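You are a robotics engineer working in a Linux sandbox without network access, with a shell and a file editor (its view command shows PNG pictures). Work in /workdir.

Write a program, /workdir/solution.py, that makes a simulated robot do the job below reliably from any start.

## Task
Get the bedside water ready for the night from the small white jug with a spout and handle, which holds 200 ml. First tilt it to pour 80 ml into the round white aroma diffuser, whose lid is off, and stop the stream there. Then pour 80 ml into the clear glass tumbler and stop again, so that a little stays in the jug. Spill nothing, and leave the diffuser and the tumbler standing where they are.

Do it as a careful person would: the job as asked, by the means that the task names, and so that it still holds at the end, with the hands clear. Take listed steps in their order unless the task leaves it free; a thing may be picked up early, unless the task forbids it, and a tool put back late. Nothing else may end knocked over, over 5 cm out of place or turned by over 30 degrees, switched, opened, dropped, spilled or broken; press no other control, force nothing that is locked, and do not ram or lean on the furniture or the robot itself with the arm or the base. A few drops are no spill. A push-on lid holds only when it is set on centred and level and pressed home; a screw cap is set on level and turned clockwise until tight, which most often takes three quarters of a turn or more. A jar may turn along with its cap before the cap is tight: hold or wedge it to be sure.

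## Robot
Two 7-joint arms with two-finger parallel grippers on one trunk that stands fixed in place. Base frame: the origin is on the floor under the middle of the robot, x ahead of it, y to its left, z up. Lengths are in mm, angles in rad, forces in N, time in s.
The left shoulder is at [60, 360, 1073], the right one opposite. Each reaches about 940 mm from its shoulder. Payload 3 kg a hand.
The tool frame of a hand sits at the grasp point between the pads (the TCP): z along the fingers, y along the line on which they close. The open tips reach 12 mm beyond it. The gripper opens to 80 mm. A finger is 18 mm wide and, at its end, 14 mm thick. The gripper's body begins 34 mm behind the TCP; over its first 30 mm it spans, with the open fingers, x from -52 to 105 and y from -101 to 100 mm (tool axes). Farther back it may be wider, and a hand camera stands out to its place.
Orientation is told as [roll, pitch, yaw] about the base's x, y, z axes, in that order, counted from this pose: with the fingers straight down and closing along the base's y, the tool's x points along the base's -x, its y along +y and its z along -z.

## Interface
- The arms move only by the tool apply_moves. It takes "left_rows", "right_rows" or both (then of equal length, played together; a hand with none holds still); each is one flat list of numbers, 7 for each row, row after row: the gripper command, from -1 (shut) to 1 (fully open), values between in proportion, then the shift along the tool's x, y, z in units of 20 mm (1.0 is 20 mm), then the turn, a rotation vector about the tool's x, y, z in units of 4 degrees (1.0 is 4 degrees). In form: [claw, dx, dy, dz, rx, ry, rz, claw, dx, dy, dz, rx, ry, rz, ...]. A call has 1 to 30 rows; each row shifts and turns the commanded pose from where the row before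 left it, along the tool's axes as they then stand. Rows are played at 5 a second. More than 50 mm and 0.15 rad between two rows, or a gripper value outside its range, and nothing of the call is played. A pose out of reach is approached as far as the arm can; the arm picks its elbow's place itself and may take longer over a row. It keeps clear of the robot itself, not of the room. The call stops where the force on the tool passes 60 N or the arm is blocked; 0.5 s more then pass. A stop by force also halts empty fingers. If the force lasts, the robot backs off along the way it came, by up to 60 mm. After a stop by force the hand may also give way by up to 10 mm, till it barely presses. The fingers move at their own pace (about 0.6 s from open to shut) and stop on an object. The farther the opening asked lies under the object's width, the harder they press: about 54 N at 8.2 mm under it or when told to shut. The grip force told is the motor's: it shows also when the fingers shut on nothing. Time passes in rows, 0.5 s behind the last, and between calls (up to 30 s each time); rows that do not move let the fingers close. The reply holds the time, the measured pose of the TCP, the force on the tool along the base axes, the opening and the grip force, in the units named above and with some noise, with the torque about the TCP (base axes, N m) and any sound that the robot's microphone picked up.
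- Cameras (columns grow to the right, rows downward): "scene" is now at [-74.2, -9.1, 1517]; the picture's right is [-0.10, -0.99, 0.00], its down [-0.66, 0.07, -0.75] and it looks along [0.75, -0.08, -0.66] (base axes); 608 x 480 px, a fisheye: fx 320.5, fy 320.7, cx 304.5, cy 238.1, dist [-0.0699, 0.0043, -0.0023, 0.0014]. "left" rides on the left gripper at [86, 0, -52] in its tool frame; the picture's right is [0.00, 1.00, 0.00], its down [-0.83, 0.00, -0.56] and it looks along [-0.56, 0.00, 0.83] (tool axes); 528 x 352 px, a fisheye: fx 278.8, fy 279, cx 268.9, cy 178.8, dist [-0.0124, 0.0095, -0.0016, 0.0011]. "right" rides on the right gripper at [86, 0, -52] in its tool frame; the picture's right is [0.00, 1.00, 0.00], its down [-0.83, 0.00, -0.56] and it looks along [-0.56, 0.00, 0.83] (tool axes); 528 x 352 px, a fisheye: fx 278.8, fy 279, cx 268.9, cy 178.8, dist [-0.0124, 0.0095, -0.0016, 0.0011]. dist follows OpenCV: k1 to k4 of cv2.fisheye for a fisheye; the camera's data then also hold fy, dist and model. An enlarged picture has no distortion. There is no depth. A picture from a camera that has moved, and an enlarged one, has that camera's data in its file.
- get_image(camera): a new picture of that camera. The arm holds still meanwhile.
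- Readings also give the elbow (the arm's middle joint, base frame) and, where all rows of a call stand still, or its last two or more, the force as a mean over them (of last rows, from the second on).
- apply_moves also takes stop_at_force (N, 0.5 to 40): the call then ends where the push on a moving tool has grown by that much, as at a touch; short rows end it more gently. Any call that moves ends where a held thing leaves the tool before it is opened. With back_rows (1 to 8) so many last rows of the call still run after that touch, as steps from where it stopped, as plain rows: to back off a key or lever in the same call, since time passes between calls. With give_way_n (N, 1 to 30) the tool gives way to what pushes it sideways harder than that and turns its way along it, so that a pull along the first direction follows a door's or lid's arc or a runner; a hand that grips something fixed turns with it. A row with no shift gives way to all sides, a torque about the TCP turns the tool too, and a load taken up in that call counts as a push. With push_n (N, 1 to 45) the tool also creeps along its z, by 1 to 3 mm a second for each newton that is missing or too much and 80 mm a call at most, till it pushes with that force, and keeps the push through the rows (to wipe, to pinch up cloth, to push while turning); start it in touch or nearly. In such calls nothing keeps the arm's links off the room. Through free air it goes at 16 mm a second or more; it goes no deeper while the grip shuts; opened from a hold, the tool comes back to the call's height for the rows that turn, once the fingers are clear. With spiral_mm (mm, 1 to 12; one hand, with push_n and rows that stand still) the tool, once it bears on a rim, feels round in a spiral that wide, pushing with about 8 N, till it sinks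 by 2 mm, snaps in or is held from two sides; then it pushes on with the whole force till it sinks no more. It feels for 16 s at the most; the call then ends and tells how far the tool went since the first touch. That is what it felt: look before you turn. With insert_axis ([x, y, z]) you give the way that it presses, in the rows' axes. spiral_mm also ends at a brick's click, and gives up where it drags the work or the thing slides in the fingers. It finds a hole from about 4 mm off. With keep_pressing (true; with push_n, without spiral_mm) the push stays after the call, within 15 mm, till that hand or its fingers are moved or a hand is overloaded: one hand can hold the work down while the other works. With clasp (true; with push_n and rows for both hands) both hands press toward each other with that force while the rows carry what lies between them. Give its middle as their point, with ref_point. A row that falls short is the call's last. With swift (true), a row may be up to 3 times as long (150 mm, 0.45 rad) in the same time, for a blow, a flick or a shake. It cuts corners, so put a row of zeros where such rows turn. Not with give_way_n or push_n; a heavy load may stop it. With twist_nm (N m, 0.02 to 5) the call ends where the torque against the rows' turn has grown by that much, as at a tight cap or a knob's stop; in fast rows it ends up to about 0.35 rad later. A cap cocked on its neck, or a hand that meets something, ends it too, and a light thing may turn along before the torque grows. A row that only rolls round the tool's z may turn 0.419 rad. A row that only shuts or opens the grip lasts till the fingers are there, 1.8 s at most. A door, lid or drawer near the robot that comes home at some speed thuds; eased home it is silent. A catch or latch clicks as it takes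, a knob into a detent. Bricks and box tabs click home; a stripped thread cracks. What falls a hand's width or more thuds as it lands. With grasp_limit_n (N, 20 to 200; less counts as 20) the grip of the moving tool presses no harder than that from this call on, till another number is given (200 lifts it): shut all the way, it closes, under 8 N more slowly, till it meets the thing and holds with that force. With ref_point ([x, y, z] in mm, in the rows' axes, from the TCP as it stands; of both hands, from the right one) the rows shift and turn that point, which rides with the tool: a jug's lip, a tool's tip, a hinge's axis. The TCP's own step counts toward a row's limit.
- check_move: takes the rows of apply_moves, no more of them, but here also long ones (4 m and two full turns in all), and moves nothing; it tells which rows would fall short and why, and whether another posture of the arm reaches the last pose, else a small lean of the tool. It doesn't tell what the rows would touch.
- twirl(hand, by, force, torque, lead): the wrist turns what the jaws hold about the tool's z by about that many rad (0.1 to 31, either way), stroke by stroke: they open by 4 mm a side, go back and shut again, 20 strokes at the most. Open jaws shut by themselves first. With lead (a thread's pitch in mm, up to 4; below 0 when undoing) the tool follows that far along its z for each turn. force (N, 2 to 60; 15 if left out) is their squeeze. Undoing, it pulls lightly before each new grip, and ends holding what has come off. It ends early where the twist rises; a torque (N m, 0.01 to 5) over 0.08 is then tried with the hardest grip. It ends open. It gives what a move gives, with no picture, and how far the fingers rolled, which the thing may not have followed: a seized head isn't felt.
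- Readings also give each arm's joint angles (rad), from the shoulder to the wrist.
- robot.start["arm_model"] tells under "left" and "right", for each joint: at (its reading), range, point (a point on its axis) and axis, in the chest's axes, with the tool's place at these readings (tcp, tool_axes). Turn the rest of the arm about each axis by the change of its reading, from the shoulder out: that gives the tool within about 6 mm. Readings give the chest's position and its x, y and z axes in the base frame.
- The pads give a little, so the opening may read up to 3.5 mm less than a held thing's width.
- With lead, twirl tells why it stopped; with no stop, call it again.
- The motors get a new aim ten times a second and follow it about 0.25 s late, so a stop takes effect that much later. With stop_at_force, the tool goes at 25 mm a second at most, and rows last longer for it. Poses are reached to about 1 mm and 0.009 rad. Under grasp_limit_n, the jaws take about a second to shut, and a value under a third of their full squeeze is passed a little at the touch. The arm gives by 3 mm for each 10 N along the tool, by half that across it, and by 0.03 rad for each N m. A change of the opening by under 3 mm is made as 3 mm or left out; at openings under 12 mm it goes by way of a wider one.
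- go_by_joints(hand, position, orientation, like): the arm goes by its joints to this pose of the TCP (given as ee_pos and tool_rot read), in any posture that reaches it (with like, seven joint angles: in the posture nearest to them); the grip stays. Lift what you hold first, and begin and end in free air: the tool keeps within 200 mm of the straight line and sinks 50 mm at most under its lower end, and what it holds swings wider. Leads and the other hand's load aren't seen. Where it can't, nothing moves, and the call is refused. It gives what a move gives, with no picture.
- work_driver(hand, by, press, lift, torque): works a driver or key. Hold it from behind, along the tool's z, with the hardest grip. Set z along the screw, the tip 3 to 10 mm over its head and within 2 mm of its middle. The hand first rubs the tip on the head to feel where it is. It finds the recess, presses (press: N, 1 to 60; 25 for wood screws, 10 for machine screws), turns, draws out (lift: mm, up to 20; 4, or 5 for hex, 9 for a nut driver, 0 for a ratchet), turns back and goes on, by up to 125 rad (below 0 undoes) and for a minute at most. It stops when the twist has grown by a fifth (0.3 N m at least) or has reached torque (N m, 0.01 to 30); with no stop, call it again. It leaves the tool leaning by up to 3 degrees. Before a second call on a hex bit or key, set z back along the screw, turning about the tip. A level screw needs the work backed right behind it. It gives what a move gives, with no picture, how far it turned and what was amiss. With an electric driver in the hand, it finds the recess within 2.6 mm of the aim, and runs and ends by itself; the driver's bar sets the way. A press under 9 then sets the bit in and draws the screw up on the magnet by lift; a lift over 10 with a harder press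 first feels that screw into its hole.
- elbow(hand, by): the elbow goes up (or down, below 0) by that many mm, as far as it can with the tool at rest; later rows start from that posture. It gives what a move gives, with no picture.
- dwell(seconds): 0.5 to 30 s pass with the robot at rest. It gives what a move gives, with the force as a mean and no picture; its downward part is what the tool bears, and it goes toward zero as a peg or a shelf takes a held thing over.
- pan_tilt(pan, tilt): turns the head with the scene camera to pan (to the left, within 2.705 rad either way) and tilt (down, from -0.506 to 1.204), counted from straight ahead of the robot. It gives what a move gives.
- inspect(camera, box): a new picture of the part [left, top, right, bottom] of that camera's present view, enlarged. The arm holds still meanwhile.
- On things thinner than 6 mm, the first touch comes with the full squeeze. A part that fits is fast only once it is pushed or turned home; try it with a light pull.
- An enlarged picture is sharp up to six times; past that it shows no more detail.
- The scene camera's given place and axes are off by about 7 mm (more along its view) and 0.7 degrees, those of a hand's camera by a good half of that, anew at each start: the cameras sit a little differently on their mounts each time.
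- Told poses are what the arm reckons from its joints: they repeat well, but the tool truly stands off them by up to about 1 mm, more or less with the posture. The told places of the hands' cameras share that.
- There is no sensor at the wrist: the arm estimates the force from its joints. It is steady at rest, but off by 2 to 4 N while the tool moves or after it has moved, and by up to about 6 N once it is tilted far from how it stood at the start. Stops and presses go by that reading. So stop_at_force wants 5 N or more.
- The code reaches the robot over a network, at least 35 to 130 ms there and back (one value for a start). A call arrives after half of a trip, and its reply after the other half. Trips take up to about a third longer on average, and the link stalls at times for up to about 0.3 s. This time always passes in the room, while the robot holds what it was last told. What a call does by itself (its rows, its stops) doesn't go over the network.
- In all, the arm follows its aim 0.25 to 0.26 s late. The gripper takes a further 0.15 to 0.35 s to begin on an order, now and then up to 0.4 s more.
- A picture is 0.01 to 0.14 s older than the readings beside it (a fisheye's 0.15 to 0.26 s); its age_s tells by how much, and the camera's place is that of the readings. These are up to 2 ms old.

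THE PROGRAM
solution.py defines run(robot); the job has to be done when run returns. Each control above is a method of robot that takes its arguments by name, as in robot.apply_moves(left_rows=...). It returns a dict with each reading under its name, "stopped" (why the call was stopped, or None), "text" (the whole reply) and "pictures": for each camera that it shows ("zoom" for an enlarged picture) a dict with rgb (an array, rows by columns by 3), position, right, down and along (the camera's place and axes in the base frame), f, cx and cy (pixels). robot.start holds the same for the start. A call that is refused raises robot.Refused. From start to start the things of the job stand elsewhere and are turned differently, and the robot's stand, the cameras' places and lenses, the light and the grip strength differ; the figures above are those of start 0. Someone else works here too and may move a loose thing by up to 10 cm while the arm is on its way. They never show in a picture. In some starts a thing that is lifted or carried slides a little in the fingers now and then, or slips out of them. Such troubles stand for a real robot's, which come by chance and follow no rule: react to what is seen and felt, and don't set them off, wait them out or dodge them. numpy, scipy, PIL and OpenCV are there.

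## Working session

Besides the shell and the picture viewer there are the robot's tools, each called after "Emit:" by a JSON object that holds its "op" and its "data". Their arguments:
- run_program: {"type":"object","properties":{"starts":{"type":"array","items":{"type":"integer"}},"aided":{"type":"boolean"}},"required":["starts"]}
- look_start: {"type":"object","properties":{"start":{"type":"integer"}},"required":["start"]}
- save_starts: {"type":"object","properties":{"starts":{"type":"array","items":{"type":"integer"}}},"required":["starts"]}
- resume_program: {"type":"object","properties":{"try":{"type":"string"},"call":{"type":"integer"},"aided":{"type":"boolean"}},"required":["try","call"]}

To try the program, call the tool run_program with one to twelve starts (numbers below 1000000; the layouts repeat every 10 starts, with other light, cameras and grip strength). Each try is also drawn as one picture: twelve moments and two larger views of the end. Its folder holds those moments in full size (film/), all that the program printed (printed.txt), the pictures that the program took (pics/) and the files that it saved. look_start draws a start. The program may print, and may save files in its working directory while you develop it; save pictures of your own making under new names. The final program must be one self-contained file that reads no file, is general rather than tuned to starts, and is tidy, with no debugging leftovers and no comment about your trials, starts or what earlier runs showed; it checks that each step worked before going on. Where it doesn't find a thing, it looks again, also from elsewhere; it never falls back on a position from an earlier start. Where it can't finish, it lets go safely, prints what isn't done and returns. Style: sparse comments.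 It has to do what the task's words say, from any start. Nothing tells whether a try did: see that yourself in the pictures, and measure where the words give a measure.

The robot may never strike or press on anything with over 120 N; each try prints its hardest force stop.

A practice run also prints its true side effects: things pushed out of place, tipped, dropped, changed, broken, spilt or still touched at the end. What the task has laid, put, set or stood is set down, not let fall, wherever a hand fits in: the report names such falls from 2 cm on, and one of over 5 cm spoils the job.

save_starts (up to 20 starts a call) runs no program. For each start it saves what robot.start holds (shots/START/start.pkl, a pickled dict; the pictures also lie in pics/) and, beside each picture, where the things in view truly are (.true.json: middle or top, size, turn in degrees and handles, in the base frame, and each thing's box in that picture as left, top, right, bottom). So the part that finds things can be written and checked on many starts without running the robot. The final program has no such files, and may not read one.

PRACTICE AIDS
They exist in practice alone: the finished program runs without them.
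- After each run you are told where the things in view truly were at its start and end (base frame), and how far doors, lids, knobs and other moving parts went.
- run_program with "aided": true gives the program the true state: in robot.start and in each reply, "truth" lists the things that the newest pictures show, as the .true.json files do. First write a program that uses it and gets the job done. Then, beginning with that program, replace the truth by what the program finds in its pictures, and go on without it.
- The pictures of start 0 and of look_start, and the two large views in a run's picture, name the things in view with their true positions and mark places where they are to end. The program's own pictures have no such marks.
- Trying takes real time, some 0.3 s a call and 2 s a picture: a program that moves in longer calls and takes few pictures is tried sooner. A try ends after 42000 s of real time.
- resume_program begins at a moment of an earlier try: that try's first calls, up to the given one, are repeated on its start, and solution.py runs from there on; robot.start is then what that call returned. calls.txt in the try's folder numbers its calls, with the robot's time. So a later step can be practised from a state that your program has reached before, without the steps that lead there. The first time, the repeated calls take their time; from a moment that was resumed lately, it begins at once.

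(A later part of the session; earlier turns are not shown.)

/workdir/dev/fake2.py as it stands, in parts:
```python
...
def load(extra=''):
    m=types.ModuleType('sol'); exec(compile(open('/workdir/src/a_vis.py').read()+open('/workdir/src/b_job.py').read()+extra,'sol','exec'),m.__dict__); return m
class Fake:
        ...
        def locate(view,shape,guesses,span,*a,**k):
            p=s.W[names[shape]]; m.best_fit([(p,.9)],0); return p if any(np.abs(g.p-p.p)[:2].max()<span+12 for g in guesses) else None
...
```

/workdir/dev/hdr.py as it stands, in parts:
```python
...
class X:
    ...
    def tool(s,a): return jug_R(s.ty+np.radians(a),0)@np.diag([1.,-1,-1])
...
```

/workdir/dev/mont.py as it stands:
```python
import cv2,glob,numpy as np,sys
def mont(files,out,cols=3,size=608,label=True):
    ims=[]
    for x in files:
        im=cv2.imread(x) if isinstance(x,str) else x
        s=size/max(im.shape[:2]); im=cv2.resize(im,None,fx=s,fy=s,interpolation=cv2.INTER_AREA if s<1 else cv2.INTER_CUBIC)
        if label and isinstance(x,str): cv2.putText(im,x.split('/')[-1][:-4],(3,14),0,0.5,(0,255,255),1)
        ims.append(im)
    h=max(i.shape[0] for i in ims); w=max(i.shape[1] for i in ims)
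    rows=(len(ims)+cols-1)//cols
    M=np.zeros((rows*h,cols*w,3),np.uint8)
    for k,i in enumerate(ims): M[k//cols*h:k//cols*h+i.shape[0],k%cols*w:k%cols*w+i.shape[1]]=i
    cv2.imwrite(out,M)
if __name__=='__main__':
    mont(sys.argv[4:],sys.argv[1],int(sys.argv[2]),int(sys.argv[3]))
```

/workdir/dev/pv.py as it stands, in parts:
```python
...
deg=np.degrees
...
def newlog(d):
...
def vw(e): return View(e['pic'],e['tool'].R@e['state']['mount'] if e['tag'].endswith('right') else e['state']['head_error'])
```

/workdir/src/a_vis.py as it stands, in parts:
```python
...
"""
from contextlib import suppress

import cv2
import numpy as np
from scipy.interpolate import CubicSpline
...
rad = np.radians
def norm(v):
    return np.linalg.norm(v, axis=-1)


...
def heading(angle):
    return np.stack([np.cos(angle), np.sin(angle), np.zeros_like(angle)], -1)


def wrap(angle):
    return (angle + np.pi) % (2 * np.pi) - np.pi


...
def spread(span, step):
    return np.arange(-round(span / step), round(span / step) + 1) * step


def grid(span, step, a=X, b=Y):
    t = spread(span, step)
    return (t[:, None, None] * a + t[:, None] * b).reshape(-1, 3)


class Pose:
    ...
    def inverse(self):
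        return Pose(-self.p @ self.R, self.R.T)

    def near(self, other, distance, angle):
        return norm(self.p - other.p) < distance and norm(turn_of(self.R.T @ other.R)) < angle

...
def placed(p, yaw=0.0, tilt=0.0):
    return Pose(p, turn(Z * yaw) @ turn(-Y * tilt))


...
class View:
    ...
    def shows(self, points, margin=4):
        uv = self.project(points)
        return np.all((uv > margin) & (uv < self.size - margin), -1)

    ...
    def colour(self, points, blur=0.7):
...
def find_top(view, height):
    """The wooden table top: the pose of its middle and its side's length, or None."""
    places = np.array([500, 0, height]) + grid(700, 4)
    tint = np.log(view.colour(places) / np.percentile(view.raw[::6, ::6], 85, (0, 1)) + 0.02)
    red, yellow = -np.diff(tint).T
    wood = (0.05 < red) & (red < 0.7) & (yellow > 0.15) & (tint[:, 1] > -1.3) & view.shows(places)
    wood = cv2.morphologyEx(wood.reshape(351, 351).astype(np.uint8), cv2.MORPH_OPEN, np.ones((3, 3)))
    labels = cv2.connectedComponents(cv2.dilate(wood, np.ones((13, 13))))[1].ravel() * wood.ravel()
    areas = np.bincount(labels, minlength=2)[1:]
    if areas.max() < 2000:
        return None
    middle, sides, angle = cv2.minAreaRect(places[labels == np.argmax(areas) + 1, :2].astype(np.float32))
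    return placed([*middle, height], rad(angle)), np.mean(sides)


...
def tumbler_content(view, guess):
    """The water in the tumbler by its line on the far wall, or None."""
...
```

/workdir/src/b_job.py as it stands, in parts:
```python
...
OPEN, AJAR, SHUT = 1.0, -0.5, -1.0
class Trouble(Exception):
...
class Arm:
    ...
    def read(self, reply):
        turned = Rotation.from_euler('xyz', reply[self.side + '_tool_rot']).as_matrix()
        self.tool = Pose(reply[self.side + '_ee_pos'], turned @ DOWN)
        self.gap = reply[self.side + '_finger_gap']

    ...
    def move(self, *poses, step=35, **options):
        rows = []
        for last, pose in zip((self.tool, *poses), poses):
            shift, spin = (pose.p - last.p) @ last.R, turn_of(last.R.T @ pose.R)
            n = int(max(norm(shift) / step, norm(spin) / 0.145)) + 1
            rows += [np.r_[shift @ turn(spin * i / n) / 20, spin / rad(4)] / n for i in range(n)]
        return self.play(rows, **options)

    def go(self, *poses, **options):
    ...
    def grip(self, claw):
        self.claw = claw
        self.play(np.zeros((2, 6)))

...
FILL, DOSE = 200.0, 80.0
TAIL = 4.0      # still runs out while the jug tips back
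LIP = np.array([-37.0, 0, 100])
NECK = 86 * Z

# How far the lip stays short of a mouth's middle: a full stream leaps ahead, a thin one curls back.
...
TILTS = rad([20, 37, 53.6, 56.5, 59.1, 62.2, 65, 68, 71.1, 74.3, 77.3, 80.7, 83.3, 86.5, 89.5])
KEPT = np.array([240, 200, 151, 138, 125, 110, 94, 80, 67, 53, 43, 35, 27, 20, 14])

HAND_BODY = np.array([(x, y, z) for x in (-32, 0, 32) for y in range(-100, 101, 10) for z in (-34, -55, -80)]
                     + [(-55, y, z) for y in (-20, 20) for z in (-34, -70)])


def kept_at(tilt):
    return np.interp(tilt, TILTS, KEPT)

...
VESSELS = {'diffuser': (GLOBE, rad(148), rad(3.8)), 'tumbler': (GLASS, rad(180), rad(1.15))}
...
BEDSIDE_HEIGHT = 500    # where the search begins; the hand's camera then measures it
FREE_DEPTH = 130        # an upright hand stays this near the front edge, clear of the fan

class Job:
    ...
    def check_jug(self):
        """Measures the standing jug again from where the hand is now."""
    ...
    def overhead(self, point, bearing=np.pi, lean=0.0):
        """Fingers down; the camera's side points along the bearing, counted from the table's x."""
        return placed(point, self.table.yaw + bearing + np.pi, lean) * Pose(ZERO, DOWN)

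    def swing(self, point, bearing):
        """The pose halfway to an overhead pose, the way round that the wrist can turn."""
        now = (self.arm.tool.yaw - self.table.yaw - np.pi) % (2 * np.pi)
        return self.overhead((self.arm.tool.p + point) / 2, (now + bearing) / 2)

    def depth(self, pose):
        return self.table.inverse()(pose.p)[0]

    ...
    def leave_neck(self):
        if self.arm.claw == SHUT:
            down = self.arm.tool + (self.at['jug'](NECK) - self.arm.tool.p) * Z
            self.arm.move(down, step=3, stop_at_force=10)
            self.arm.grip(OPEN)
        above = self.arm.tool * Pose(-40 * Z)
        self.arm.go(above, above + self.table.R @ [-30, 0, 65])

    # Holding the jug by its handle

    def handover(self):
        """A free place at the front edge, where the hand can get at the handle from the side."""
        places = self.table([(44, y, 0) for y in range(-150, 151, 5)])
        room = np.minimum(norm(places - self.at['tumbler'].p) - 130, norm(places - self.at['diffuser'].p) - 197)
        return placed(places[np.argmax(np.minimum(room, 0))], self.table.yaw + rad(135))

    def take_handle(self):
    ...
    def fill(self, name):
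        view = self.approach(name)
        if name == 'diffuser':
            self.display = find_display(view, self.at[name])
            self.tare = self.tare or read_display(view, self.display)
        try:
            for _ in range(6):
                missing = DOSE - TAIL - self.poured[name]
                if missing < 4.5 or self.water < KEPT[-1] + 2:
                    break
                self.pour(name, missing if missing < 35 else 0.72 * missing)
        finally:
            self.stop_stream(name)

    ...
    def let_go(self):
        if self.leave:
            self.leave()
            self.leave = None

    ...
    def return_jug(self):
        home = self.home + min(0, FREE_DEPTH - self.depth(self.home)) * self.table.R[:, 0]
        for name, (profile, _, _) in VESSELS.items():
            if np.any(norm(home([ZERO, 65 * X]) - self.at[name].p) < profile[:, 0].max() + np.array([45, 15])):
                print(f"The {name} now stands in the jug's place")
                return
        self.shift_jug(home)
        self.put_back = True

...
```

View /tmp/m1.png

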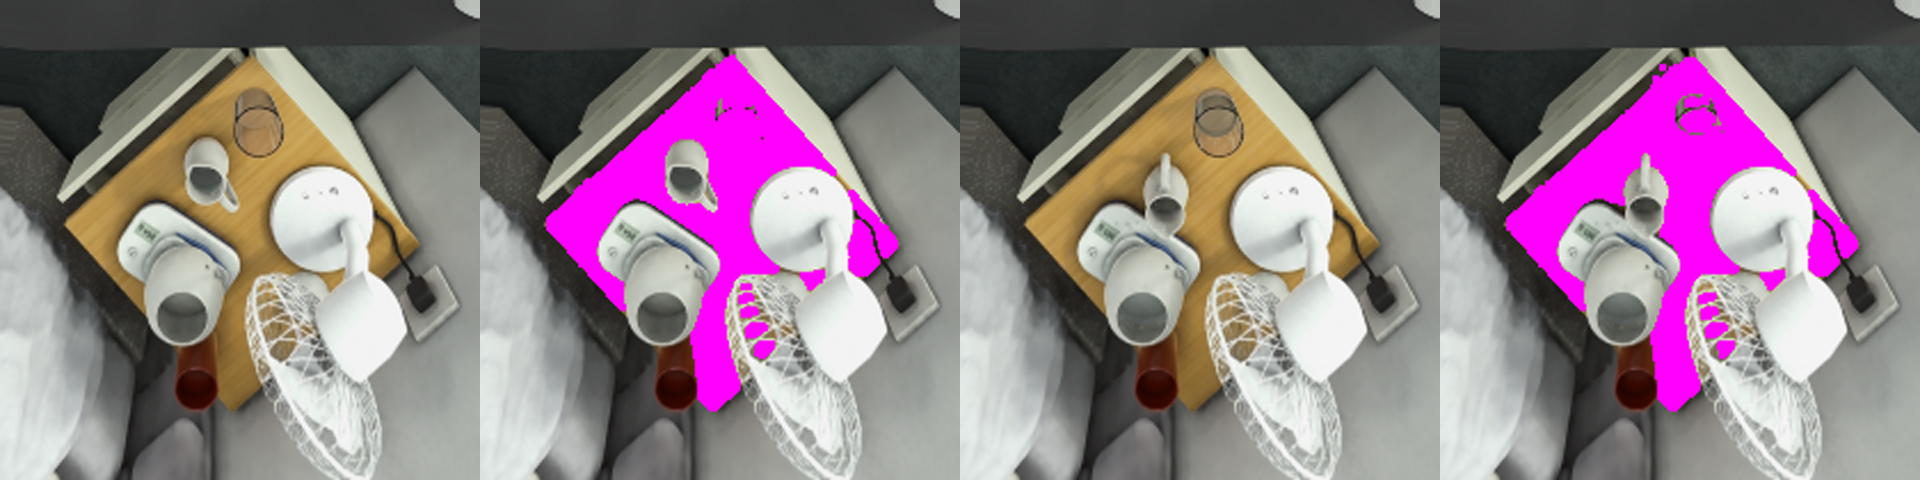

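```bash
cd /workdir; export OMP_NUM_THREADS=1; cat > dev/r12.py <<'E'
from pv import *
import glob
def find_top2(view, height):
    places = np.array([500, 0, height]) + grid(700, 4)
    tint = np.log(view.colour(places) / np.percentile(view.raw[::6, ::6], 85, (0, 1)) + 0.02)
    (red, yellow), light = -np.diff(tint).T, tint[:, 1]
    wood = (0.05 < red) & (red < 0.7) & (yellow > 0.15) & (light > -1.3) & view.shows(places)
    for _ in range(2):
        mask = cv2.morphologyEx(wood.reshape(351, 351).astype(np.uint8), cv2.MORPH_OPEN, np.ones((3, 3)))
        labels = cv2.connectedComponents(cv2.dilate(mask, np.ones((13, 13))))[1].ravel() * mask.ravel()
        areas = np.bincount(labels, minlength=2)[1:]
        if areas.max() < 2000:
            return None
        top = labels == np.argmax(areas) + 1
        wood = top & (yellow > 0.65 * np.median(yellow[top])) & (light > np.median(light[top]) - 0.6)
    middle, sides, angle = cv2.minAreaRect(places[top, :2].astype(np.float32))
    return placed([*middle, height], rad(angle)), np.mean(sides)
if not os.path.exists('/tmp/surv.pkl'):
    S=[]
    for d in sorted(glob.glob('/workdir/runs/0*/log.pkl')):
        if d[14:17]<'015': continue
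        for e in [e for e in pickle.load(open(d,'rb')) if e['tag'].endswith(':survey:zoom')][:3]:
            e['pic']['rgb']=cv2.imdecode(e['pic']['rgb'],1); v=View(e['pic']); t=find_top(v,500)
            D=locate(v,diffuser_shape,[t[0]],270); S.append((d[14:25],e['pic'],D.p))
    pickle.dump(S,open('/tmp/surv.pkl','wb'))
R=[]
for n,p,D in pickle.load(open('/tmp/surv.pkl','rb')):
    v=View(p); o=[]
    for f in (find_top,find_top2):
        m,side=f(v,500); y=m.yaw%(np.pi/2); T=placed(m.p,y)*Pose(-side/2*X); o+=[*T.inverse()(D)[:2],deg(y),side]
    R.append(o)
R=np.array(R); print(len(R)); print(np.median(R,0),R.std(0),R.min(0),R.max(0),sep='\n'); print((R[:,2]-R[:,6]).std())
E
python dev/r12.py
```

```text
29
[ 196.23 -104.63   45.    448.63  193.43 -104.88   45.    443.52]
[4.54 2.21 3.83 5.56 3.17 2.31 3.8  5.11]
[ 188.6  -110.26   39.45  435.12  187.93 -110.26   39.5   432.66]
[ 210.19 -101.33   52.07  458.3   201.76 -100.94   52.13  453.96]
0.16342985692153947
```

```bash
cd /workdir; export OMP_NUM_THREADS=1; sed -i 's/return placed(\[\*middle, height\], rad(angle)), np.mean(sides)/return placed([*middle, height], rad(angle)), sides[int(np.floor(angle\/90+1e-6))%2]/' dev/r12.py; python dev/r12.py; for s in 31 32 33 35 36 39; do grep " jug " runs/020_start$s/trace.txt | head -1;  grep -m1 measure runs/020_start$s/trace.txt | cut -c1-60; grep -A12 "book tumbler" runs/020_start$s/trace.txt | grep -c zzz; done | grep -v "^0"; cat > dev/r13.py <<'E'
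from pv import *
for s in (31,32,33,35,36,39):
    L=newlog(f'020_start{s}'); o=[]
    for e in L:
        if e['tag'].endswith('zoom') and e['clock']>70 and ('check_level' in e['tag'] or '_views' in e['tag']):
            v=vw(e)
            if v.shows(e['at']['tumbler'](90*Z),80): o.append((e['tag'][:9],tumbler_content(v,e['at']['tumbler'])))
    e=L[8]; print(s,[(a,b and round(b,1)) for a,b in o],e['table'].inverse()(e['at']['tumbler'].p))
E
python dev/r13.py
```

```text
29
[ 196.23 -104.63   45.    448.63  192.95 -104.88   45.    444.5 ]
[4.54 2.21 3.83 5.56 3.26 2.31 3.8  5.73]
[ 188.6  -110.26   39.45  435.12  186.11 -110.26   39.5   429.02]
[ 210.19 -101.33   52.07  458.3   201.06 -100.94   52.13  452.55]
0.16342985692153947
  20.1 jug [122.2  67.9   0.3] 176.85 q 0.89
  17.4 measure [ 406.57 -112.19  498.57] 47.12 {'jug': [439.
  19.0 jug [80.8 48.3 -0.4] -1.33 q 0.92
  16.8 measure [ 394.03 -116.67  504.19] 41.78 {'jug': [421.
  20.8 jug [75.1 47.5 -0.7] -0.06 q 0.94
  18.6 measure [ 437.12 -133.55  499.75] 40.91 {'jug': [463.
  20.0 jug [99.9 60.  -0.4] -160.72 q 0.92
  17.2 measure [ 422.64 -203.91  492.43] 39.56 {'jug': [460.
  20.3 jug [82.1 51.  -0.9] -1.21 q 0.94
  17.9 measure [ 446.31 -131.58  503.74] 45.0 {'jug': [468.9
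  20.2 jug [79.3 47.9 -1.6] 0.35 q 0.96
  17.8 measure [ 430.1  -135.58  501.73] 49.12 {'jug': [445.
31 [('25:check_', np.float64(85.9)), ('26:_rest/', np.float64(85.9)), ('39:_run_c', np.float64(86.8))] [ 65.3  186.31   0.  ]
32 [('25:check_', np.float64(84.1)), ('26:_rest/', np.float64(84.1)), ('45:_run_c', np.float64(84.1))] [ 79.12 163.82   0.  ]
33 [('25:check_', np.float64(84.1)), ('26:_rest/', np.float64(84.1)), ('39:_run_c', np.float64(84.1))] [106.38 176.65   0.  ]
35 [('25:check_', np.float64(86.8)), ('26:_rest/', np.float64(86.8)), ('39:_run_c', np.float64(86.8))] [127.93 160.24   0.  ]
36 [('25:check_', np.float64(86.8)), ('26:_rest/', np.float64(86.8)), ('39:_run_c', np.float64(86.8))] [114.65 153.83   0.  ]
39 [('25:check_', np.float64(79.6)), ('26:_rest/', np.float64(79.6)), ('39:_run_c', np.float64(79.6))] [ 69.33 159.68   0.  ]
```

```bash
cd /workdir; export OMP_NUM_THREADS=1; python - <<'E'
p='/workdir/src/b_job.py'; s=open(p).read()
def rep(a,b):
    global s
    assert s.count(a)==1,(s.count(a),a); s=s.replace(a,b)
def between(a,b,new):
    global s
    i=s.index(a); j=s.index(b,i); s=s[:i]+new+s[j:]
rep("TAIL = 4.0 ","TAIL = 1.0 ")
rep("NECK = 86 * Z\n","")
rep("80, 67, 53, 43, 35, 27, 20, 14]","80, 66, 52, 41.3, 32.5, 26, 19, 13]")
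rep("missing < 4.5","missing < 6.5")
rep('''for z in (-34, -70)])
''','''for z in (-34, -70)])
OPEN_HAND = np.vstack([HAND_BODY, [(x, y, 12) for x in (-9, 9) for y in (-52, 52)],
                       [(105, y, z) for y in (-25, 25) for z in (-34, -75)],
                       50 * heading(spread(np.pi, 0.5)) - 140 * Z])
''')
rep("FREE_DEPTH = 130        # an upright hand stays this near the front edge, clear of the fan","FREE_DEPTH = 185        # the hand stays this near the front edge, clear of the fan")
between("    def depth(self, pose):","    # Holding the jug by its handle",'''    def clearance(self, tool):
        """How far the open hand stays from the vessels and from the fan's part of the table."""
        points = tool(OPEN_HAND)
        x, _, z = self.table.inverse()(points).T
        gaps = [np.maximum(FREE_DEPTH - x, 150 - z)]
        for name, (profile, _, _) in VESSELS.items():
            beside = norm((points - self.at[name].p)[:, :2]) - np.interp(z, profile[:, 1], profile[:, 0])
            gaps.append(np.maximum(beside, z - profile[-1, 1] - 2))
        return np.min(gaps, 1)

    def neck_grasp(self, jug, goal):
        """The hand's bearings for taking and for leaving the jug, its lean and its height."""
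        handle, wanted = (wrap(pose.yaw - self.table.yaw - np.pi / 2) + np.pi / 2 for pose in (jug, goal))
        bearings, options = rad(np.arange(125, 321, 3)), []
        for take, lean, height in product(bearings, rad([0, 12, 24]), (86, 95)):
            skew = abs(wrap(2 * (take - handle))) / 2
            if skew < rad(38):
                leave = take if lean else np.clip(take + wanted - handle, bearings[0], bearings[-1])
                gaps = np.array([self.clearance(self.overhead(pose(height * Z), bearing, lean))
                                 for pose, bearing in ((jug, take), (goal, leave))])
                tight = np.clip(6 - gaps, 0, None).sum(0) @ [0.2, 1, 1]
                cost = tight + abs(take + wanted - handle - leave) + skew / 2 + lean + height / 50
                options.append((cost, take, leave, lean, height))
        return min(options)[1:]

    def shift_jug(self, goal):
        for _ in range(4):
            jug = self.at['jug']
            if jug.near(goal, 8, 0.12):
                return
            take, leave, lean, height = self.neck_grasp(jug, goal)
            above = self.overhead(jug(height * Z), take, lean) * Pose(-40 * Z)
            high = above + self.table.R @ [-30, 0, 50]
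            self.arm.go(self.swing(high.p, take), high, above)
            self.leave = self.rise
            jug = self.check_jug()
            self.home = self.home or jug
            grasp = self.overhead(jug(height * Z), take, lean)
            self.arm.go(grasp * Pose(-35 * Z), grasp, step=10, stop_at_force=15)
            self.leave = partial(self.leave_neck, grasp)
            self.arm.grip(SHUT)
            if not 52 < self.arm.gap < 70:
                raise Trouble("the fingers missed the jug's neck")

            roomy = self.handover()
            way = [(jug, take), *((roomy, a) for a in np.linspace(take, leave, 4)), (goal, leave)]
            self.arm.go(*(self.overhead([*pose.p[:2], grasp.p[2] + 7], a, lean) for pose, a in way), step=8)
            self.at['jug'] = placed([*goal.p[:2], jug.p[2]], jug.yaw + leave - take)
            self.let_go()
            self.check_jug()
        raise Trouble('the jug did not get to its place')

    def leave_neck(self, grasp):
        self.arm.move(self.arm.tool + (grasp.p - self.arm.tool.p) * Z, step=3, stop_at_force=10)
        self.arm.grip(OPEN)
        self.leave = self.rise
        self.rise()

    def rise(self):
        above = self.arm.tool * Pose(-40 * Z)
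        self.arm.go(above, above + self.table.R @ [-30, 0, 65])

''')
rep("[(44, y, 0)","[(41, y, 0)")
rep('''        home = self.home + min(0, FREE_DEPTH - self.depth(self.home)) * self.table.R[:, 0]
''','''        too_deep = max(0, self.table.inverse()(self.home.p)[0] + 60 - FREE_DEPTH)
        home = self.home + self.table.R @ [-too_deep, 0, 0]
''')
open(p,'w').write(s)
p='/workdir/src/a_vis.py'; s=open(p).read()
rep("from contextlib import suppress\n","from contextlib import suppress\nfrom functools import partial\nfrom itertools import product\n")
between("    red, yellow = -np.diff(tint).T","    return placed([*middle, height]",'''    (red, yellow), light = -np.diff(tint).T, tint[:, 1]
    wood = (0.05 < red) & (red < 0.7) & (yellow > 0.15) & (light > -1.3) & view.shows(places)
    for _ in range(2):
        mask = cv2.morphologyEx(wood.reshape(351, 351).astype(np.uint8), cv2.MORPH_OPEN, np.ones((3, 3)))
        labels = cv2.connectedComponents(cv2.dilate(mask, np.ones((13, 13))))[1].ravel() * mask.ravel()
        areas = np.bincount(labels, minlength=2)[1:]
        if areas.max() < 2000:
            return None
        top = labels == np.argmax(areas) + 1
        wood = top & (yellow > 0.65 * np.median(yellow[top])) & (light > np.median(light[top]) - 0.6)
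    middle, sides, angle = cv2.minAreaRect(places[top, :2].astype(np.float32))
''')
rep("- 14.4)","- 14.9)")
open(p,'w').write(s)
E
cat > dev/r14.py <<'E'
import sys,os,time; sys.path.insert(0,'/workdir/dev'); import fake2,numpy as np
os.chdir('/tmp/f')
m=fake2.load(); f=fake2.Fake(m,0); j=m.Job(f); j.table=m.Pose([0,0,0]); j.at={'diffuser':m.placed([193,-105,0]),'tumbler':m.placed([76,160,0])}
H=j.handover(); print(H.p)
def show(a,b):
    t=time.time(); take,leave,lean,h=j.neck_grasp(a,b)
    print(a.p[:2],round(np.degrees(a.yaw)),'->',b.p[:2],round(np.degrees(b.yaw)),':',np.degrees([take,leave,lean]).round(),h,j.clearance(j.overhead(a(h*m.Z),take,lean)).round(),j.clearance(j.overhead(b(h*m.Z),leave,lean)).round(),round(time.time()-t,2))
P=lambda x,y,a:m.placed([x,y,0],m.rad(a))
for h in (P(78,48,0),P(120,68,177),P(98,59,200)): show(h,H); show(H,h)
for h in (P(150,20,0),P(175,20,0),P(190,25,180),P(35,85,0),P(113,16,137),P(140,20,135),P(100,80,135),P(150,60,200),P(40,-10,0)): show(h,H)
show(P(113,16,137),P(78,48,0))
E
python dev/r14.py; python dev/fake2.py | grep -E "^  ->|Interr"
```

```text
[41. 25.  0.]
[78. 48.] 0 -> [41. 25.] 135 : [179. 314.   0.] 86 [52. 54. 22.] [50. 49. 28.] 0.02
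[41. 25.] 135 -> [78. 48.] 0 : [314. 179.   0.] 86 [50. 49. 28.] [52. 54. 22.] 0.02
[120.  68.] 177 -> [41. 25.] 135 : [176. 134.   0.] 86 [ 9. 40. 17.] [50. 99. 28.] 0.02
[41. 25.] 135 -> [120.  68.] 177 : [134. 176.   0.] 86 [50. 99. 28.] [ 9. 40. 17.] 0.02
[98. 59.] -160 -> [41. 25.] 135 : [200. 135.   0.] 86 [23. 41. 12.] [51. 99. 28.] 0.02
[41. 25.] 135 -> [98. 59.] -160 : [134. 199.   0.] 86 [50. 99. 28.] [24. 41. 12.] 0.02
[150.  20.] 0 -> [41. 25.] 135 : [179. 179.  24.] 86 [11.  8. 12.] [107.  96.  25.] 0.02
[175.  20.] 0 -> [41. 25.] 135 : [173. 173.  24.] 95 [-14.   6.  38.] [105. 103.  33.] 0.02
[190.  25.] 180 -> [41. 25.] 135 : [164. 164.  24.] 86 [-22.   8.  37.] [102. 110.  16.] 0.02
[35. 85.] 0 -> [41. 25.] 135 : [188. 320.   0.] 86 [ 93. 102.   7.] [47. 52. 28.] 0.02
[113.  16.] 137 -> [41. 25.] 135 : [161. 159.   0.] 86 [ 9. 37. 28.] [78. 96. 28.] 0.02
[140.  20.] 135 -> [41. 25.] 135 : [161. 161.  24.] 86 [ 6. 30. 25.] [ 97. 112.  12.] 0.02
[100.  80.] 135 -> [41. 25.] 135 : [149. 149.   0.] 86 [ 6. 98. 14.] [65. 97. 28.] 0.02
[150.  60.] -160 -> [41. 25.] 135 : [191. 191.  24.] 86 [ 9. 25. 12.] [104.  77.  38.] 0.02
[ 40. -10.] 0 -> [41. 25.] 135 : [179. 314.   0.] 86 [90. 77. 31.] [50. 49. 28.] 0.02
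[113.  16.] 137 -> [78. 48.] 0 : [173. 125.   0.] 86 [15. 17. 28.] [ 7. 91. 28.] 0.02
  -> 0 {'diffuser': 79, 'tumbler': 80, 'spill': 0} t 110 calls 42 ik 0.1 q7 -2.84 0.75 jug [-0.  0. -1.] 0
  -> 1 {'diffuser': 79, 'tumbler': 80, 'spill': 0} t 100 calls 42 ik 0.2 q7 -0.96 0.77 jug [ 0. -0. -0.] 0
  -> 4 {'diffuser': 79, 'tumbler': 80, 'spill': 0} t 99 calls 42 ik 0.1 q7 -0.93 0.79 jug [ 0. -0. -1.] 0
  -> 8 {'diffuser': 79, 'tumbler': 80, 'spill': 0} t 110 calls 42 ik 0.2 q7 -2.4 0.96 jug [-0. -0. -1.] 0
Interrupted: the jug is not where it was
Interrupted: the jug did not get to its place
Interrupted: the jug did not get to its place
Interrupted: the jug did not get to its place
Interrupted: the jug did not get to its place
  -> 0 {'diffuser': 79, 'tumbler': 80, 'spill': 0} t 397 calls 172 ik 5.0 q7 -1.67 0.75 jug [55.  7. -1.] 135
Interrupted: the jug did not get to its place
Interrupted: the jug did not get to its place
Interrupted: the jug did not get to its place
Interrupted: the jug did not get to its place
Interrupted: the jug did not get to its place
  -> 1 {'diffuser': 79, 'tumbler': 80, 'spill': 0} t 459 calls 198 ik 0.2 q7 -0.96 0.77 jug [ 21. -18.  -1.] -43
Interrupted: the tumbler is not where it was
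  -> 3 {'diffuser': 79, 'tumbler': 80, 'spill': 0} t 145 calls 60 ik 0.2 q7 -1.66 0.8 jug [  3. -57.  -1.] 135
```

```bash
cd /workdir; ls; ls dev src; wc -l src/*; cat src/a_vis.py
```

```text
dev
pics
runs
shots
solution.py
src
start0
tab.py
tab2.py
dev:
a_vis_016.py
a_vis_old.py
b_job_016.py
base.py
curve.pkl
digits.txt
e1.py
e2.py
e3.py
e4.py
e5.py
e6.py
e7.py
e8.py
e8a.py
e9.py
fake.py
fake2.py
geo.py
hdr.py
holds.pkl
k1.py
k2.py
k3.py
k4.py
k5.py
k6.py
labels.pkl
log.py
mont.py
mounts.pkl
offs.pkl
p1.py
p10.py
p2.py
p3.py
p4.py
p5.py
p6.py
p7.py
p8.py
p9.py
patches.pkl
pv.py
q1.py
q10.py
q11.py
q12.py
q2.py
q3.py
q4.py
q5.py
q6.py
q7.py
q8.py
q9.py
r1.py
r10.py
r11.py
r12.py
r13.py
r14.py
r2.py
r3.py
r4.py
r5.py
r6.py
r7.py
r8.py
r9.py
util.py
z_log.py
z_rel.py
z_rel2.py
z_rest.py
z_var.py

src:
a_vis.py
b_job.py
  449 src/a_vis.py
  554 src/b_job.py
 1003 total
"""Pours 80 ml from the jug into the aroma diffuser, then 80 ml into the tumbler.

The things are found by laying their outlines on the pictures. The right hand moves the jug by its neck to
the table's front, takes it by the handle, pours by the scale under the diffuser and by the jug's tilt, and
puts the jug back. Lengths are in mm, amounts in ml.
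"""
from contextlib import suppress
from functools import partial
from itertools import product

import cv2
import numpy as np
from scipy.interpolate import CubicSpline
from scipy.spatial.transform import Rotation

X, Y, Z = np.eye(3)
ZERO = np.zeros(3)
rad = np.radians


def norm(v):
    return np.linalg.norm(v, axis=-1)


def unit(v):
    return v / (norm(v)[..., None] + 1e-12)


def dot(a, b):
    return np.sum(a * b, axis=-1)


def heading(angle):
    return np.stack([np.cos(angle), np.sin(angle), np.zeros_like(angle)], -1)


def wrap(angle):
    return (angle + np.pi) % (2 * np.pi) - np.pi


def turn(vector):
    return Rotation.from_rotvec(vector).as_matrix()


def turn_of(matrix):
    return Rotation.from_matrix(matrix).as_rotvec()


def spread(span, step):
    return np.arange(-round(span / step), round(span / step) + 1) * step


def grid(span, step, a=X, b=Y):
    t = spread(span, step)
    return (t[:, None, None] * a + t[:, None] * b).reshape(-1, 3)


class Pose:
    def __init__(self, p, R=np.eye(3)):
        self.p, self.R = np.array(p, float), np.array(R, float)

    def __call__(self, points):
        return self.p + np.asarray(points, float) @ self.R.T

    def __mul__(self, other):
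        return Pose(self(other.p), self.R @ other.R)

    def __add__(self, shift):
        return Pose(self.p + shift, self.R)

    def inverse(self):
        return Pose(-self.p @ self.R, self.R.T)

    def near(self, other, distance, angle):
        return norm(self.p - other.p) < distance and norm(turn_of(self.R.T @ other.R)) < angle

    @property
    def yaw(self):
        return np.arctan2(-self.R[0, 1], self.R[1, 1])

    @property
    def tilt(self):
        return np.arctan2(self.R[2, 0], self.R[2, 2])


def placed(p, yaw=0.0, tilt=0.0):
    return Pose(p, turn(Z * yaw) @ turn(-Y * tilt))


# ---------------------------------------------------------------- pictures

PALE, DARK, ANY, LINE = 1, -1, 0, 2     # kinds of edge: pale inside, dark inside, any step, dark line


class View:
    def __init__(self, picture, offset=ZERO):
        self.pos = np.array(picture['position'], float) + offset
        u, _, vt = np.linalg.svd([picture['right'], picture['down'], picture['along']])
        self.axes = u @ vt
        self.f = np.array([picture['f'], picture.get('fy', picture['f'])], float)
        self.centre = np.array([picture['cx'], picture['cy']], float)
        self.dist = picture['dist'] if picture.get('model') == 'fisheye' else None
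        self.raw = np.array(picture['rgb'], np.float32)
        self.raw /= np.percentile(self.raw[::6, ::6], 95)
        self.size = np.array(self.raw.shape[1::-1])
        self.blurred = {}

    def project(self, points):
        q = (points - self.pos) @ self.axes.T
        if self.dist is None:
            return q[..., :2] / np.maximum(q[..., 2:], 1.0) * self.f + self.centre
        r = np.hypot(q[..., 0], q[..., 1]) + 1e-9
        t = np.arctan2(r, q[..., 2])
        scale = t * np.polyval([*self.dist[::-1], 1.0], t * t) / r
        return q[..., :2] * scale[..., None] * self.f + self.centre

    def shows(self, points, margin=4):
        uv = self.project(points)
        return np.all((uv > margin) & (uv < self.size - margin), -1)

    def pixel(self, point):
        """Width of a pixel at that point."""
        return float(norm(point - self.pos) / self.f[0])

    def colour(self, points, blur=0.7):
        blur = round(blur, 1)
        if blur not in self.blurred:
            self.blurred[blur] = cv2.GaussianBlur(self.raw, (0, 0), blur)
        uv = self.project(points).astype(np.float32).reshape(1, -1, 2)
        parts = [cv2.remap(self.blurred[blur], uv[:, i:i + 30000], None, cv2.INTER_LINEAR,
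                           borderMode=cv2.BORDER_REPLICATE) for i in range(0, uv.shape[1], 30000)]
        return np.hstack(parts).reshape(points.shape)

    def contrast(self, points, normals, kinds, width):
        """How strongly the picture shows an edge of the given kind at each point."""
        pixel = self.pixel(points.reshape(-1, 3).mean(0))
        width = max(width, pixel)
        side = normals * np.where(kinds == LINE, 1.5 + 1.5 * width, width)[:, None]
        blur = 0.7 * width / pixel
        inner, outer = self.colour(points - side, blur), self.colour(points + side, blur)
        step = inner - outer
        found = np.where(kinds * step[..., 2] >= 0, norm(step), 0)
        if np.any(kinds == LINE):
            dip = (inner + outer - 2 * self.colour(points, blur)).mean(-1) - 0.7 * np.abs(step.mean(-1))
            found = np.where(kinds == LINE, np.maximum(dip, 0), found)
        return found


# ---------------------------------------------------------------- shapes
# A shape maps an eye in the thing's frame to a list of edges: points, outward normals, kind, which are seen.
# Origins lie on the table, the jug's x points to its handle, and profiles are (radius, height).

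JUG_WALL = np.array([(25.5, 0), (31.9, 15), (37.45, 36), (35.75, 52), (31.9, 68), (29.8, 82), (31.3, 98)])
HANDLE = np.array([(35.8, 86.2), (46.5, 88.7), (57.2, 86.5), (66.2, 80.2), (71.1, 71.2), (71.7, 63.1),
                   (68.8, 54.8), (61.8, 43.8), (52.4, 34.5), (40, 28)])
GLOBE = np.array([(55.9, 44), (62.9, 70), (60.5, 96), (45.6, 120)])
GLASS = np.array([(34.5, 0), (39.5, 90)])


def spline(profile):
    return CubicSpline(profile[:, 1], profile[:, 0])


def ring(radius, height, kind, eye):
    out = heading(np.linspace(0, 2 * np.pi, 90, endpoint=False))
    points = radius * out + height * Z
    return points, unit(np.cross(np.cross(Z, out), eye - points)), kind, np.ones(90, bool)


def flanks(profile, kind, eye, n=160):
    z = np.linspace(profile[0, 1] + 2, profile[-1, 1] - 2, n)
    wall = spline(profile)
    r, slope = wall(z), wall(z, 1)
    cosine = (r + slope * (eye[2] - z)) / np.hypot(eye[0], eye[1])
    apart = np.arccos(np.clip(cosine, -1, 1))
    out = heading(np.arctan2(eye[1], eye[0]) + np.r_[apart, -apart])
    z, r, slope = (np.tile(a, 2)[:, None] for a in (z, r, slope))
    return r * out + z * Z, unit(out - slope * Z), kind, np.tile(np.abs(cosine) < 1, 2)


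def meets_jug(points, direction):
    q = points[:, None] + unit(direction)[:, None] * np.arange(0, 130, 4.0)[:, None]
    wall = np.interp(q[..., 2], JUG_WALL[:, 1], JUG_WALL[:, 0], left=0, right=0)
    return np.any(np.hypot(q[..., 0], q[..., 1]) < wall - 0.5, 1)


def screen(balls, radius):
    """Tells for which points the line of sight passes through one of the balls."""
    return lambda points, eye: np.any(norm(np.cross(unit(points - eye)[:, None], balls - eye)) < radius, 1)


def jug_rim(angle):
    radius = 29.7 + 7.4 * np.exp(-(angle / 0.34) ** 2)
    return 99.7 * Z - radius[:, None] * heading(angle)


def jug_shape(eye, kind=PALE):
    points, out, _, seen = flanks(JUG_WALL, kind, eye)
    seen &= ~meets_jug(points, eye - points) & ((points[:, 2] < 80) | (points[:, 0] > -22))
    edges = [(points, out, kind, seen)]

    angle = np.linspace(-np.pi, np.pi, 90, endpoint=False)
    rim = jug_rim(angle)
    sight = unit(rim - eye)
    out = unit(np.cross(sight, jug_rim(angle + 0.01) - jug_rim(angle - 0.01)))
    near_side = dot(sight[:, :2], rim[:, :2]) < 0
    edges.append((rim + 1.7 * out, out, kind, ~meets_jug(rim + 4 * out, sight)))
    edges.append((rim - 1.7 * out, out, DARK, meets_jug(rim - 3 * out + 8 * sight, sight) & near_side))

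    curve = CubicSpline(np.arange(len(HANDLE)), np.insert(HANDLE, 1, 0, 1))
    s = np.linspace(0.4, len(HANDLE) - 1.2, 60)
    line, along = curve(s), unit(curve(s, 1))
    strap = np.array([4.45, 6.6, 4.45])
    for side in (1, -1):
        out = side * unit(np.cross(along, eye - line))
        points = line + strap * unit(strap * out)
        free = ~meets_jug(points + out, eye - points) & ~meets_jug(points + out, points - eye)
        edges.append((points, out, kind, free))
    handle = screen(line, 6.2)
    return [(p, n, k, seen & ~handle(p + 3 * n, eye)) for p, n, k, seen in edges]


def held_jug_shape(eye):
    return jug_shape(eye, ANY)


def diffuser_shape(eye):
    return [flanks(GLOBE, PALE, eye), ring(38.8, 122, DARK, eye)]


def tumbler_rim(eye):
    return [ring(39.1, 91.6, LINE, eye)]


def tumbler_shape(eye):
    return [flanks(GLASS, ANY, eye, 18), *tumbler_rim(eye)]


def waterline(level):
    def shape(eye):
        points, normals, kind, _ = ring(spline(GLASS)(level) - 2.5, level, ANY, eye)
        return [(points, normals, kind, unit(points[:, :2]) @ unit(eye[:2]) < -0.5)]
    return shape


def display_shape(eye):
    t = np.linspace(-0.85, 0.85, 12)[:, None]
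    sides = [(out + t * np.cross(Z, out)) * [19, 12.75, 0] for out in (X, Y, -X, -Y)]
    return [(p, unit(np.cross(p[1] - p[0], eye - p)), DARK, np.ones(12, bool)) for p in sides]


def pads_shape(gap):
    sides = np.array([((9.45, 9.5, -6.75), (9.45, 9.5, 9.15)), ((9.45, 9.5, 9.15), (9.45, 0, 9.15)),
                      ((-6.6, 0, -6.75), (-6.6, 7.85, -6.75)), ((-6.6, 7.85, -6.75), (9.45, 7.85, -6.75))])

    def shape(eye):
        edges = []
        for sign in (1, -1):
            for a, b in (sides + Y * gap / 2) * [1, sign, 1]:
                points = a + np.linspace(0.2, 0.8, 8)[:, None] * (b - a)
                edges.append((points, sign * unit(np.cross(b - a, eye - points)), DARK, np.ones(8, bool)))
        return edges
    return shape


def behind_fingers(tool, gap):
    balls = [(0, side * (gap / 2 + y), z) for side in (1, -1) for y, z in ((8, 3), (8, -4), (18, -18), (30, -28))]
    return screen(tool(balls), 13)


def behind_load(tool, jug):
    hand = tool([(0, y, -68) for y in range(-75, 76, 30)])
    return screen(np.vstack([hand, jug([(0, 0, 25), (0, 0, 50), (0, 0, 80), (40, 0, 60)])]), 42)


# ---------------------------------------------------------------- finding things

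def outline(view, shape, pose, hidden):
    edges = shape(pose.inverse()(view.pos))
    points = pose(np.vstack([e[0] for e in edges]))
    normals = np.vstack([e[1] for e in edges]) @ pose.R.T
    kinds = np.concatenate([np.full(len(e[0]), e[2]) for e in edges])
    length = np.cumsum(norm(np.cross(np.diff(points, axis=0, prepend=0), unit(points - view.pos))))
    spaced = np.diff(length // (0.5 + 2.5 * view.pixel(pose.p)), prepend=-1) > 0
    seen = np.concatenate([e[3] for e in edges]) & spaced & view.shows(points)
    if hidden is not None:
        seen &= ~hidden(points, view.pos)
    return points[seen], normals[seen], kinds[seen]


def scan(view, shape, pose, shifts, width, hidden=None):
    """How well the outline agrees with the picture after each shift."""
    points, normals, kinds = outline(view, shape, pose, hidden)
    if len(points) < 12:
        return np.zeros(len(shifts))
    found = view.contrast(points + shifts[:, None], normals, kinds, width)
    return np.mean(found / (found + 0.15), -1)


def search(view, shape, poses, span, step, hidden=None):
    """The poses, each shifted over the table to where it agrees most; the best comes first."""
    shifts = grid(span, step)
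    score = np.array([scan(view, shape, pose, shifts, 0.8 * step, hidden) for pose in poses])
    return [poses[i] + shifts[np.argmax(score[i])] for i in np.argsort(-score.max(1))]


def peaks(score, places, count, apart):
    score, found = score.astype(float), []
    for _ in range(count):
        found.append(places[np.argmax(score)])
        score[norm(places - found[-1]) < apart] = -np.inf
    return found


def nearest_edges(view, points, normals, kinds, reach):
    """Offset along each normal to the best edge within reach, and that edge's strength."""
    step = max(view.pixel(points.mean(0)) / 2, reach / 12)
    t = spread(reach + 1.5 * step, step)
    found = view.contrast(points + t[:, None, None] * normals, normals, kinds, max(step, 0.4)).T
    peak = (found[:, 1:-1] >= found[:, :-2]) & (found[:, 1:-1] > found[:, 2:])
    best = np.argmax(peak * found[:, 1:-1] / (1 + (t[1:-1] / reach) ** 2), 1)
    rows = np.arange(len(points))
    a, b, c = (found[rows, best + k] for k in range(3))
    between = np.clip((a - c) / (2 * (a - 2 * b + c) - 1e-9), -0.5, 0.5)
    return t[best + 1] + step * between, b * peak[rows, best]


def fit(view, shape, pose, freedom, reaches, hidden=None, pivot=ZERO):
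    """Moves the pose till its outline lies on the picture's edges; freedom is along and about x, y, z.
    Returns the pose and the share of the outline that found an edge."""
    start, change, freedom = pose, np.zeros(6), np.asarray(freedom, float)
    pixel = view.pixel(pose.p)
    tolerance = 0.3 + 0.5 * pixel
    for reach in reaches:
        points, normals, kinds = outline(view, shape, pose, hidden)
        if len(points) < 12:
            return start, 0.0
        offset, strength = nearest_edges(view, points, normals, kinds, reach + pixel)
        J = np.hstack([normals, np.cross(points - pose(pivot), normals)]) * freedom
        target = offset + J @ change
        for slack in (1, 0.6, 0.4, 0.25, 0.25):
            miss = (target - J @ change) / max(reach * slack, tolerance)
            weight = strength / (strength + 0.08) / (1 + miss ** 2) ** 2 / (3 * tolerance) ** 2
            change = np.linalg.solve((J.T * weight) @ J + np.eye(6), (J.T * weight) @ target)
        shift, spin = np.split(change * freedom, 2)
        pose = Pose(start(pivot) + shift, turn(spin) @ start.R) * Pose(-pivot)
    return pose, float(np.mean((np.abs(target - J @ change) < 1.5 * tolerance) & (strength > 0.03)))


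def best_fit(fits, least):
    pose, share = max(fits, key=lambda found: found[1])
    return pose if share >= least else None


def locate(view, shape, guesses, span, swing=0.0, rise=0.0, hidden=None, least=0.62):
    """Pose of a standing thing near one of the guesses, turned by up to swing, higher or lower by up to
    rise; None if the picture doesn't show it."""
    shifts, fits = grid(span, 4.5), []
    for guess in guesses:
        score = np.max([scan(view, shape, placed(guess.p, guess.yaw + a), shifts, 3.6, hidden)
                        for a in spread(swing, rad(36))], 0)
        for shift in peaks(score, shifts, 1 + (span + 80) // 100, 20):
            poses = [placed(guess.p + shift + h * Z, guess.yaw + a)
                     for a in spread(swing, rad(7.5)) for h in spread(rise, 8)]
            fits += [fit(view, shape, pose, [6, 6, rise, 0, 0, min(swing, 0.2)], (5, 3, 2, 1), hidden)
                     for pose in search(view, shape, poses, 10, 2, hidden)[:5]]
    return best_fit(fits, least)


def find_top(view, height):
    """The wooden table top: the pose of its middle and its side's length, or None."""
    places = np.array([500, 0, height]) + grid(700, 4)
    tint = np.log(view.colour(places) / np.percentile(view.raw[::6, ::6], 85, (0, 1)) + 0.02)
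    (red, yellow), light = -np.diff(tint).T, tint[:, 1]
    wood = (0.05 < red) & (red < 0.7) & (yellow > 0.15) & (light > -1.3) & view.shows(places)
    for _ in range(2):
        mask = cv2.morphologyEx(wood.reshape(351, 351).astype(np.uint8), cv2.MORPH_OPEN, np.ones((3, 3)))
        labels = cv2.connectedComponents(cv2.dilate(mask, np.ones((13, 13))))[1].ravel() * mask.ravel()
        areas = np.bincount(labels, minlength=2)[1:]
        if areas.max() < 2000:
            return None
        top = labels == np.argmax(areas) + 1
        wood = top & (yellow > 0.65 * np.median(yellow[top])) & (light > np.median(light[top]) - 0.6)
    middle, sides, angle = cv2.minAreaRect(places[top, :2].astype(np.float32))
    return placed([*middle, height], rad(angle)), np.mean(sides)


def camera_offset(shots):
    """Where the hand's camera truly sits against its told place, from how it sees the finger pads."""
    sight = unit(np.array([86.0, 0, -52]))
    shifts = (grid(13, 1.3, Y, np.cross(Y, sight)) + spread(14, 2)[:, None, None] * sight).reshape(-1, 3)
    shots = [(View(picture), pads_shape(gap), tool) for picture, tool, gap in shots]
    rough = shifts[np.argmax(sum(scan(view, pads, tool, shifts @ tool.R.T, 1.0) for view, pads, tool in shots))]
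    found = [fit(view, pads, tool * Pose(rough), [9, 9, 9, 0, 0, 0], (1.2, 0.8, 0.5))[0].inverse()(tool.p)
             for view, pads, tool in shots]
    return np.mean(found, 0)


def find_display(view, diffuser):
    places = diffuser.p + 22 * Z + grid(160, 2)
    white = np.median(view.colour(diffuser(50 * heading(spread(np.pi, 0.1)) + 112 * Z)), 0)
    tint = np.log(view.colour(places) / white + 0.05)
    green = np.clip(tint[:, 1] - tint[:, ::2].max(1), -0.03, 0.08) * (tint[:, 1] > -1.0)
    green = cv2.GaussianBlur(green.reshape(161, 161), (0, 0), 5).ravel()
    poses = [placed(p, a) for p in peaks(green, places, 4, 30) for a in spread(np.pi / 2, rad(7.5))]
    return fit(view, display_shape, search(view, display_shape, poses, 9, 1.5)[0], [3, 3, 0, 0, 0, 0.1], (2, 1))[0]


# The display's digits 0 to 9, each as 13 rows of 9 ink levels.
DIGITS = (
    '002332100036776510258778840388425972497203883497102883596102783597102883497103883388414872269767851036787520002343200',
    '001221000024665100257897200366797200232597200110497200000497200000497200000497100111597310245799642367888774134444442',
    '112332100146777520378778951477436972233115972110136962001368731013687410137863100369742111599865552588887873244444432',
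    '112332110246777521478879951476437972243226972112457841112689731102468852222115984575214984599757973268888741123454310',
    '110012210100256620001479840013689830025778830147647830267327830586237941798668974677779985233348952100026730000013420',
    '122222210267766641389766641488422210488533200499777630478668972134224894121002795454214884488657862258888630013444210',
    '001222100024676520158878851378534541487322210598666520599768861598425983597202884488313883269757862036888730012444310',
    '222222221477777762377778983123237962000037730000168510001487300002695100003883000015972000016961000016851000013420000',
    '012332100146667530378657961488314982388314872168756851158878840377546862587202884597202894488546873147777741012444210',
    '012332100146776410378778840597325972596103883597214883389757983147767983023335883244214872378667841147887520012343100',
)
GLYPHS = [cv2.resize(np.array(list(d), np.float32).reshape(13, 9), (27, 39), interpolation=cv2.INTER_CUBIC)
          for d in DIGITS]


def read_display(view, display):
    """The grams that the scale shows, or None."""
    x, y = np.meshgrid(np.arange(-20, 7.5, 0.264), np.arange(9.5, -6, -0.264))
    best, grams = 0.86, None
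    for way in (1, -1):
        ink = -view.colour(display(way * (x[..., None] * X + y[..., None] * Y)), 0.5).mean(-1)
        match = np.array([cv2.matchTemplate(ink, glyph, cv2.TM_CCOEFF_NORMED) for glyph in GLYPHS])
        room = match.shape[2] - 54
        match = np.array([match[:, :, k:k + room].reshape(10, -1) for k in (0, 27, 54)])
        match = match[:, :, np.argmax(match.max(1).sum(0))]
        if match.max(1).min() > best:
            best, grams = match.max(1).min(), int(match.argmax(1) @ [100, 10, 1])
    return grams


def tumbler_content(view, guess):
    """The water in the tumbler by its line on the far wall, or None."""
    tumbler = locate(view, tumbler_shape, [guess], 0, least=0.5)
    if tumbler is None:
        return None
    tumbler, share = fit(view, tumbler_rim, tumbler, [30, 30, 30, 0, 0, 0], (1, 0.7, 0.7))
    levels = np.arange(20, 55, 0.25)
    score = [scan(view, waterline(level), tumbler, ZERO[None], 0.6)[0] for level in levels]
    return 3.6 * (levels[np.argmax(score)] - 14.9) if share > 0.7 and max(score) > 0.4 else None
```

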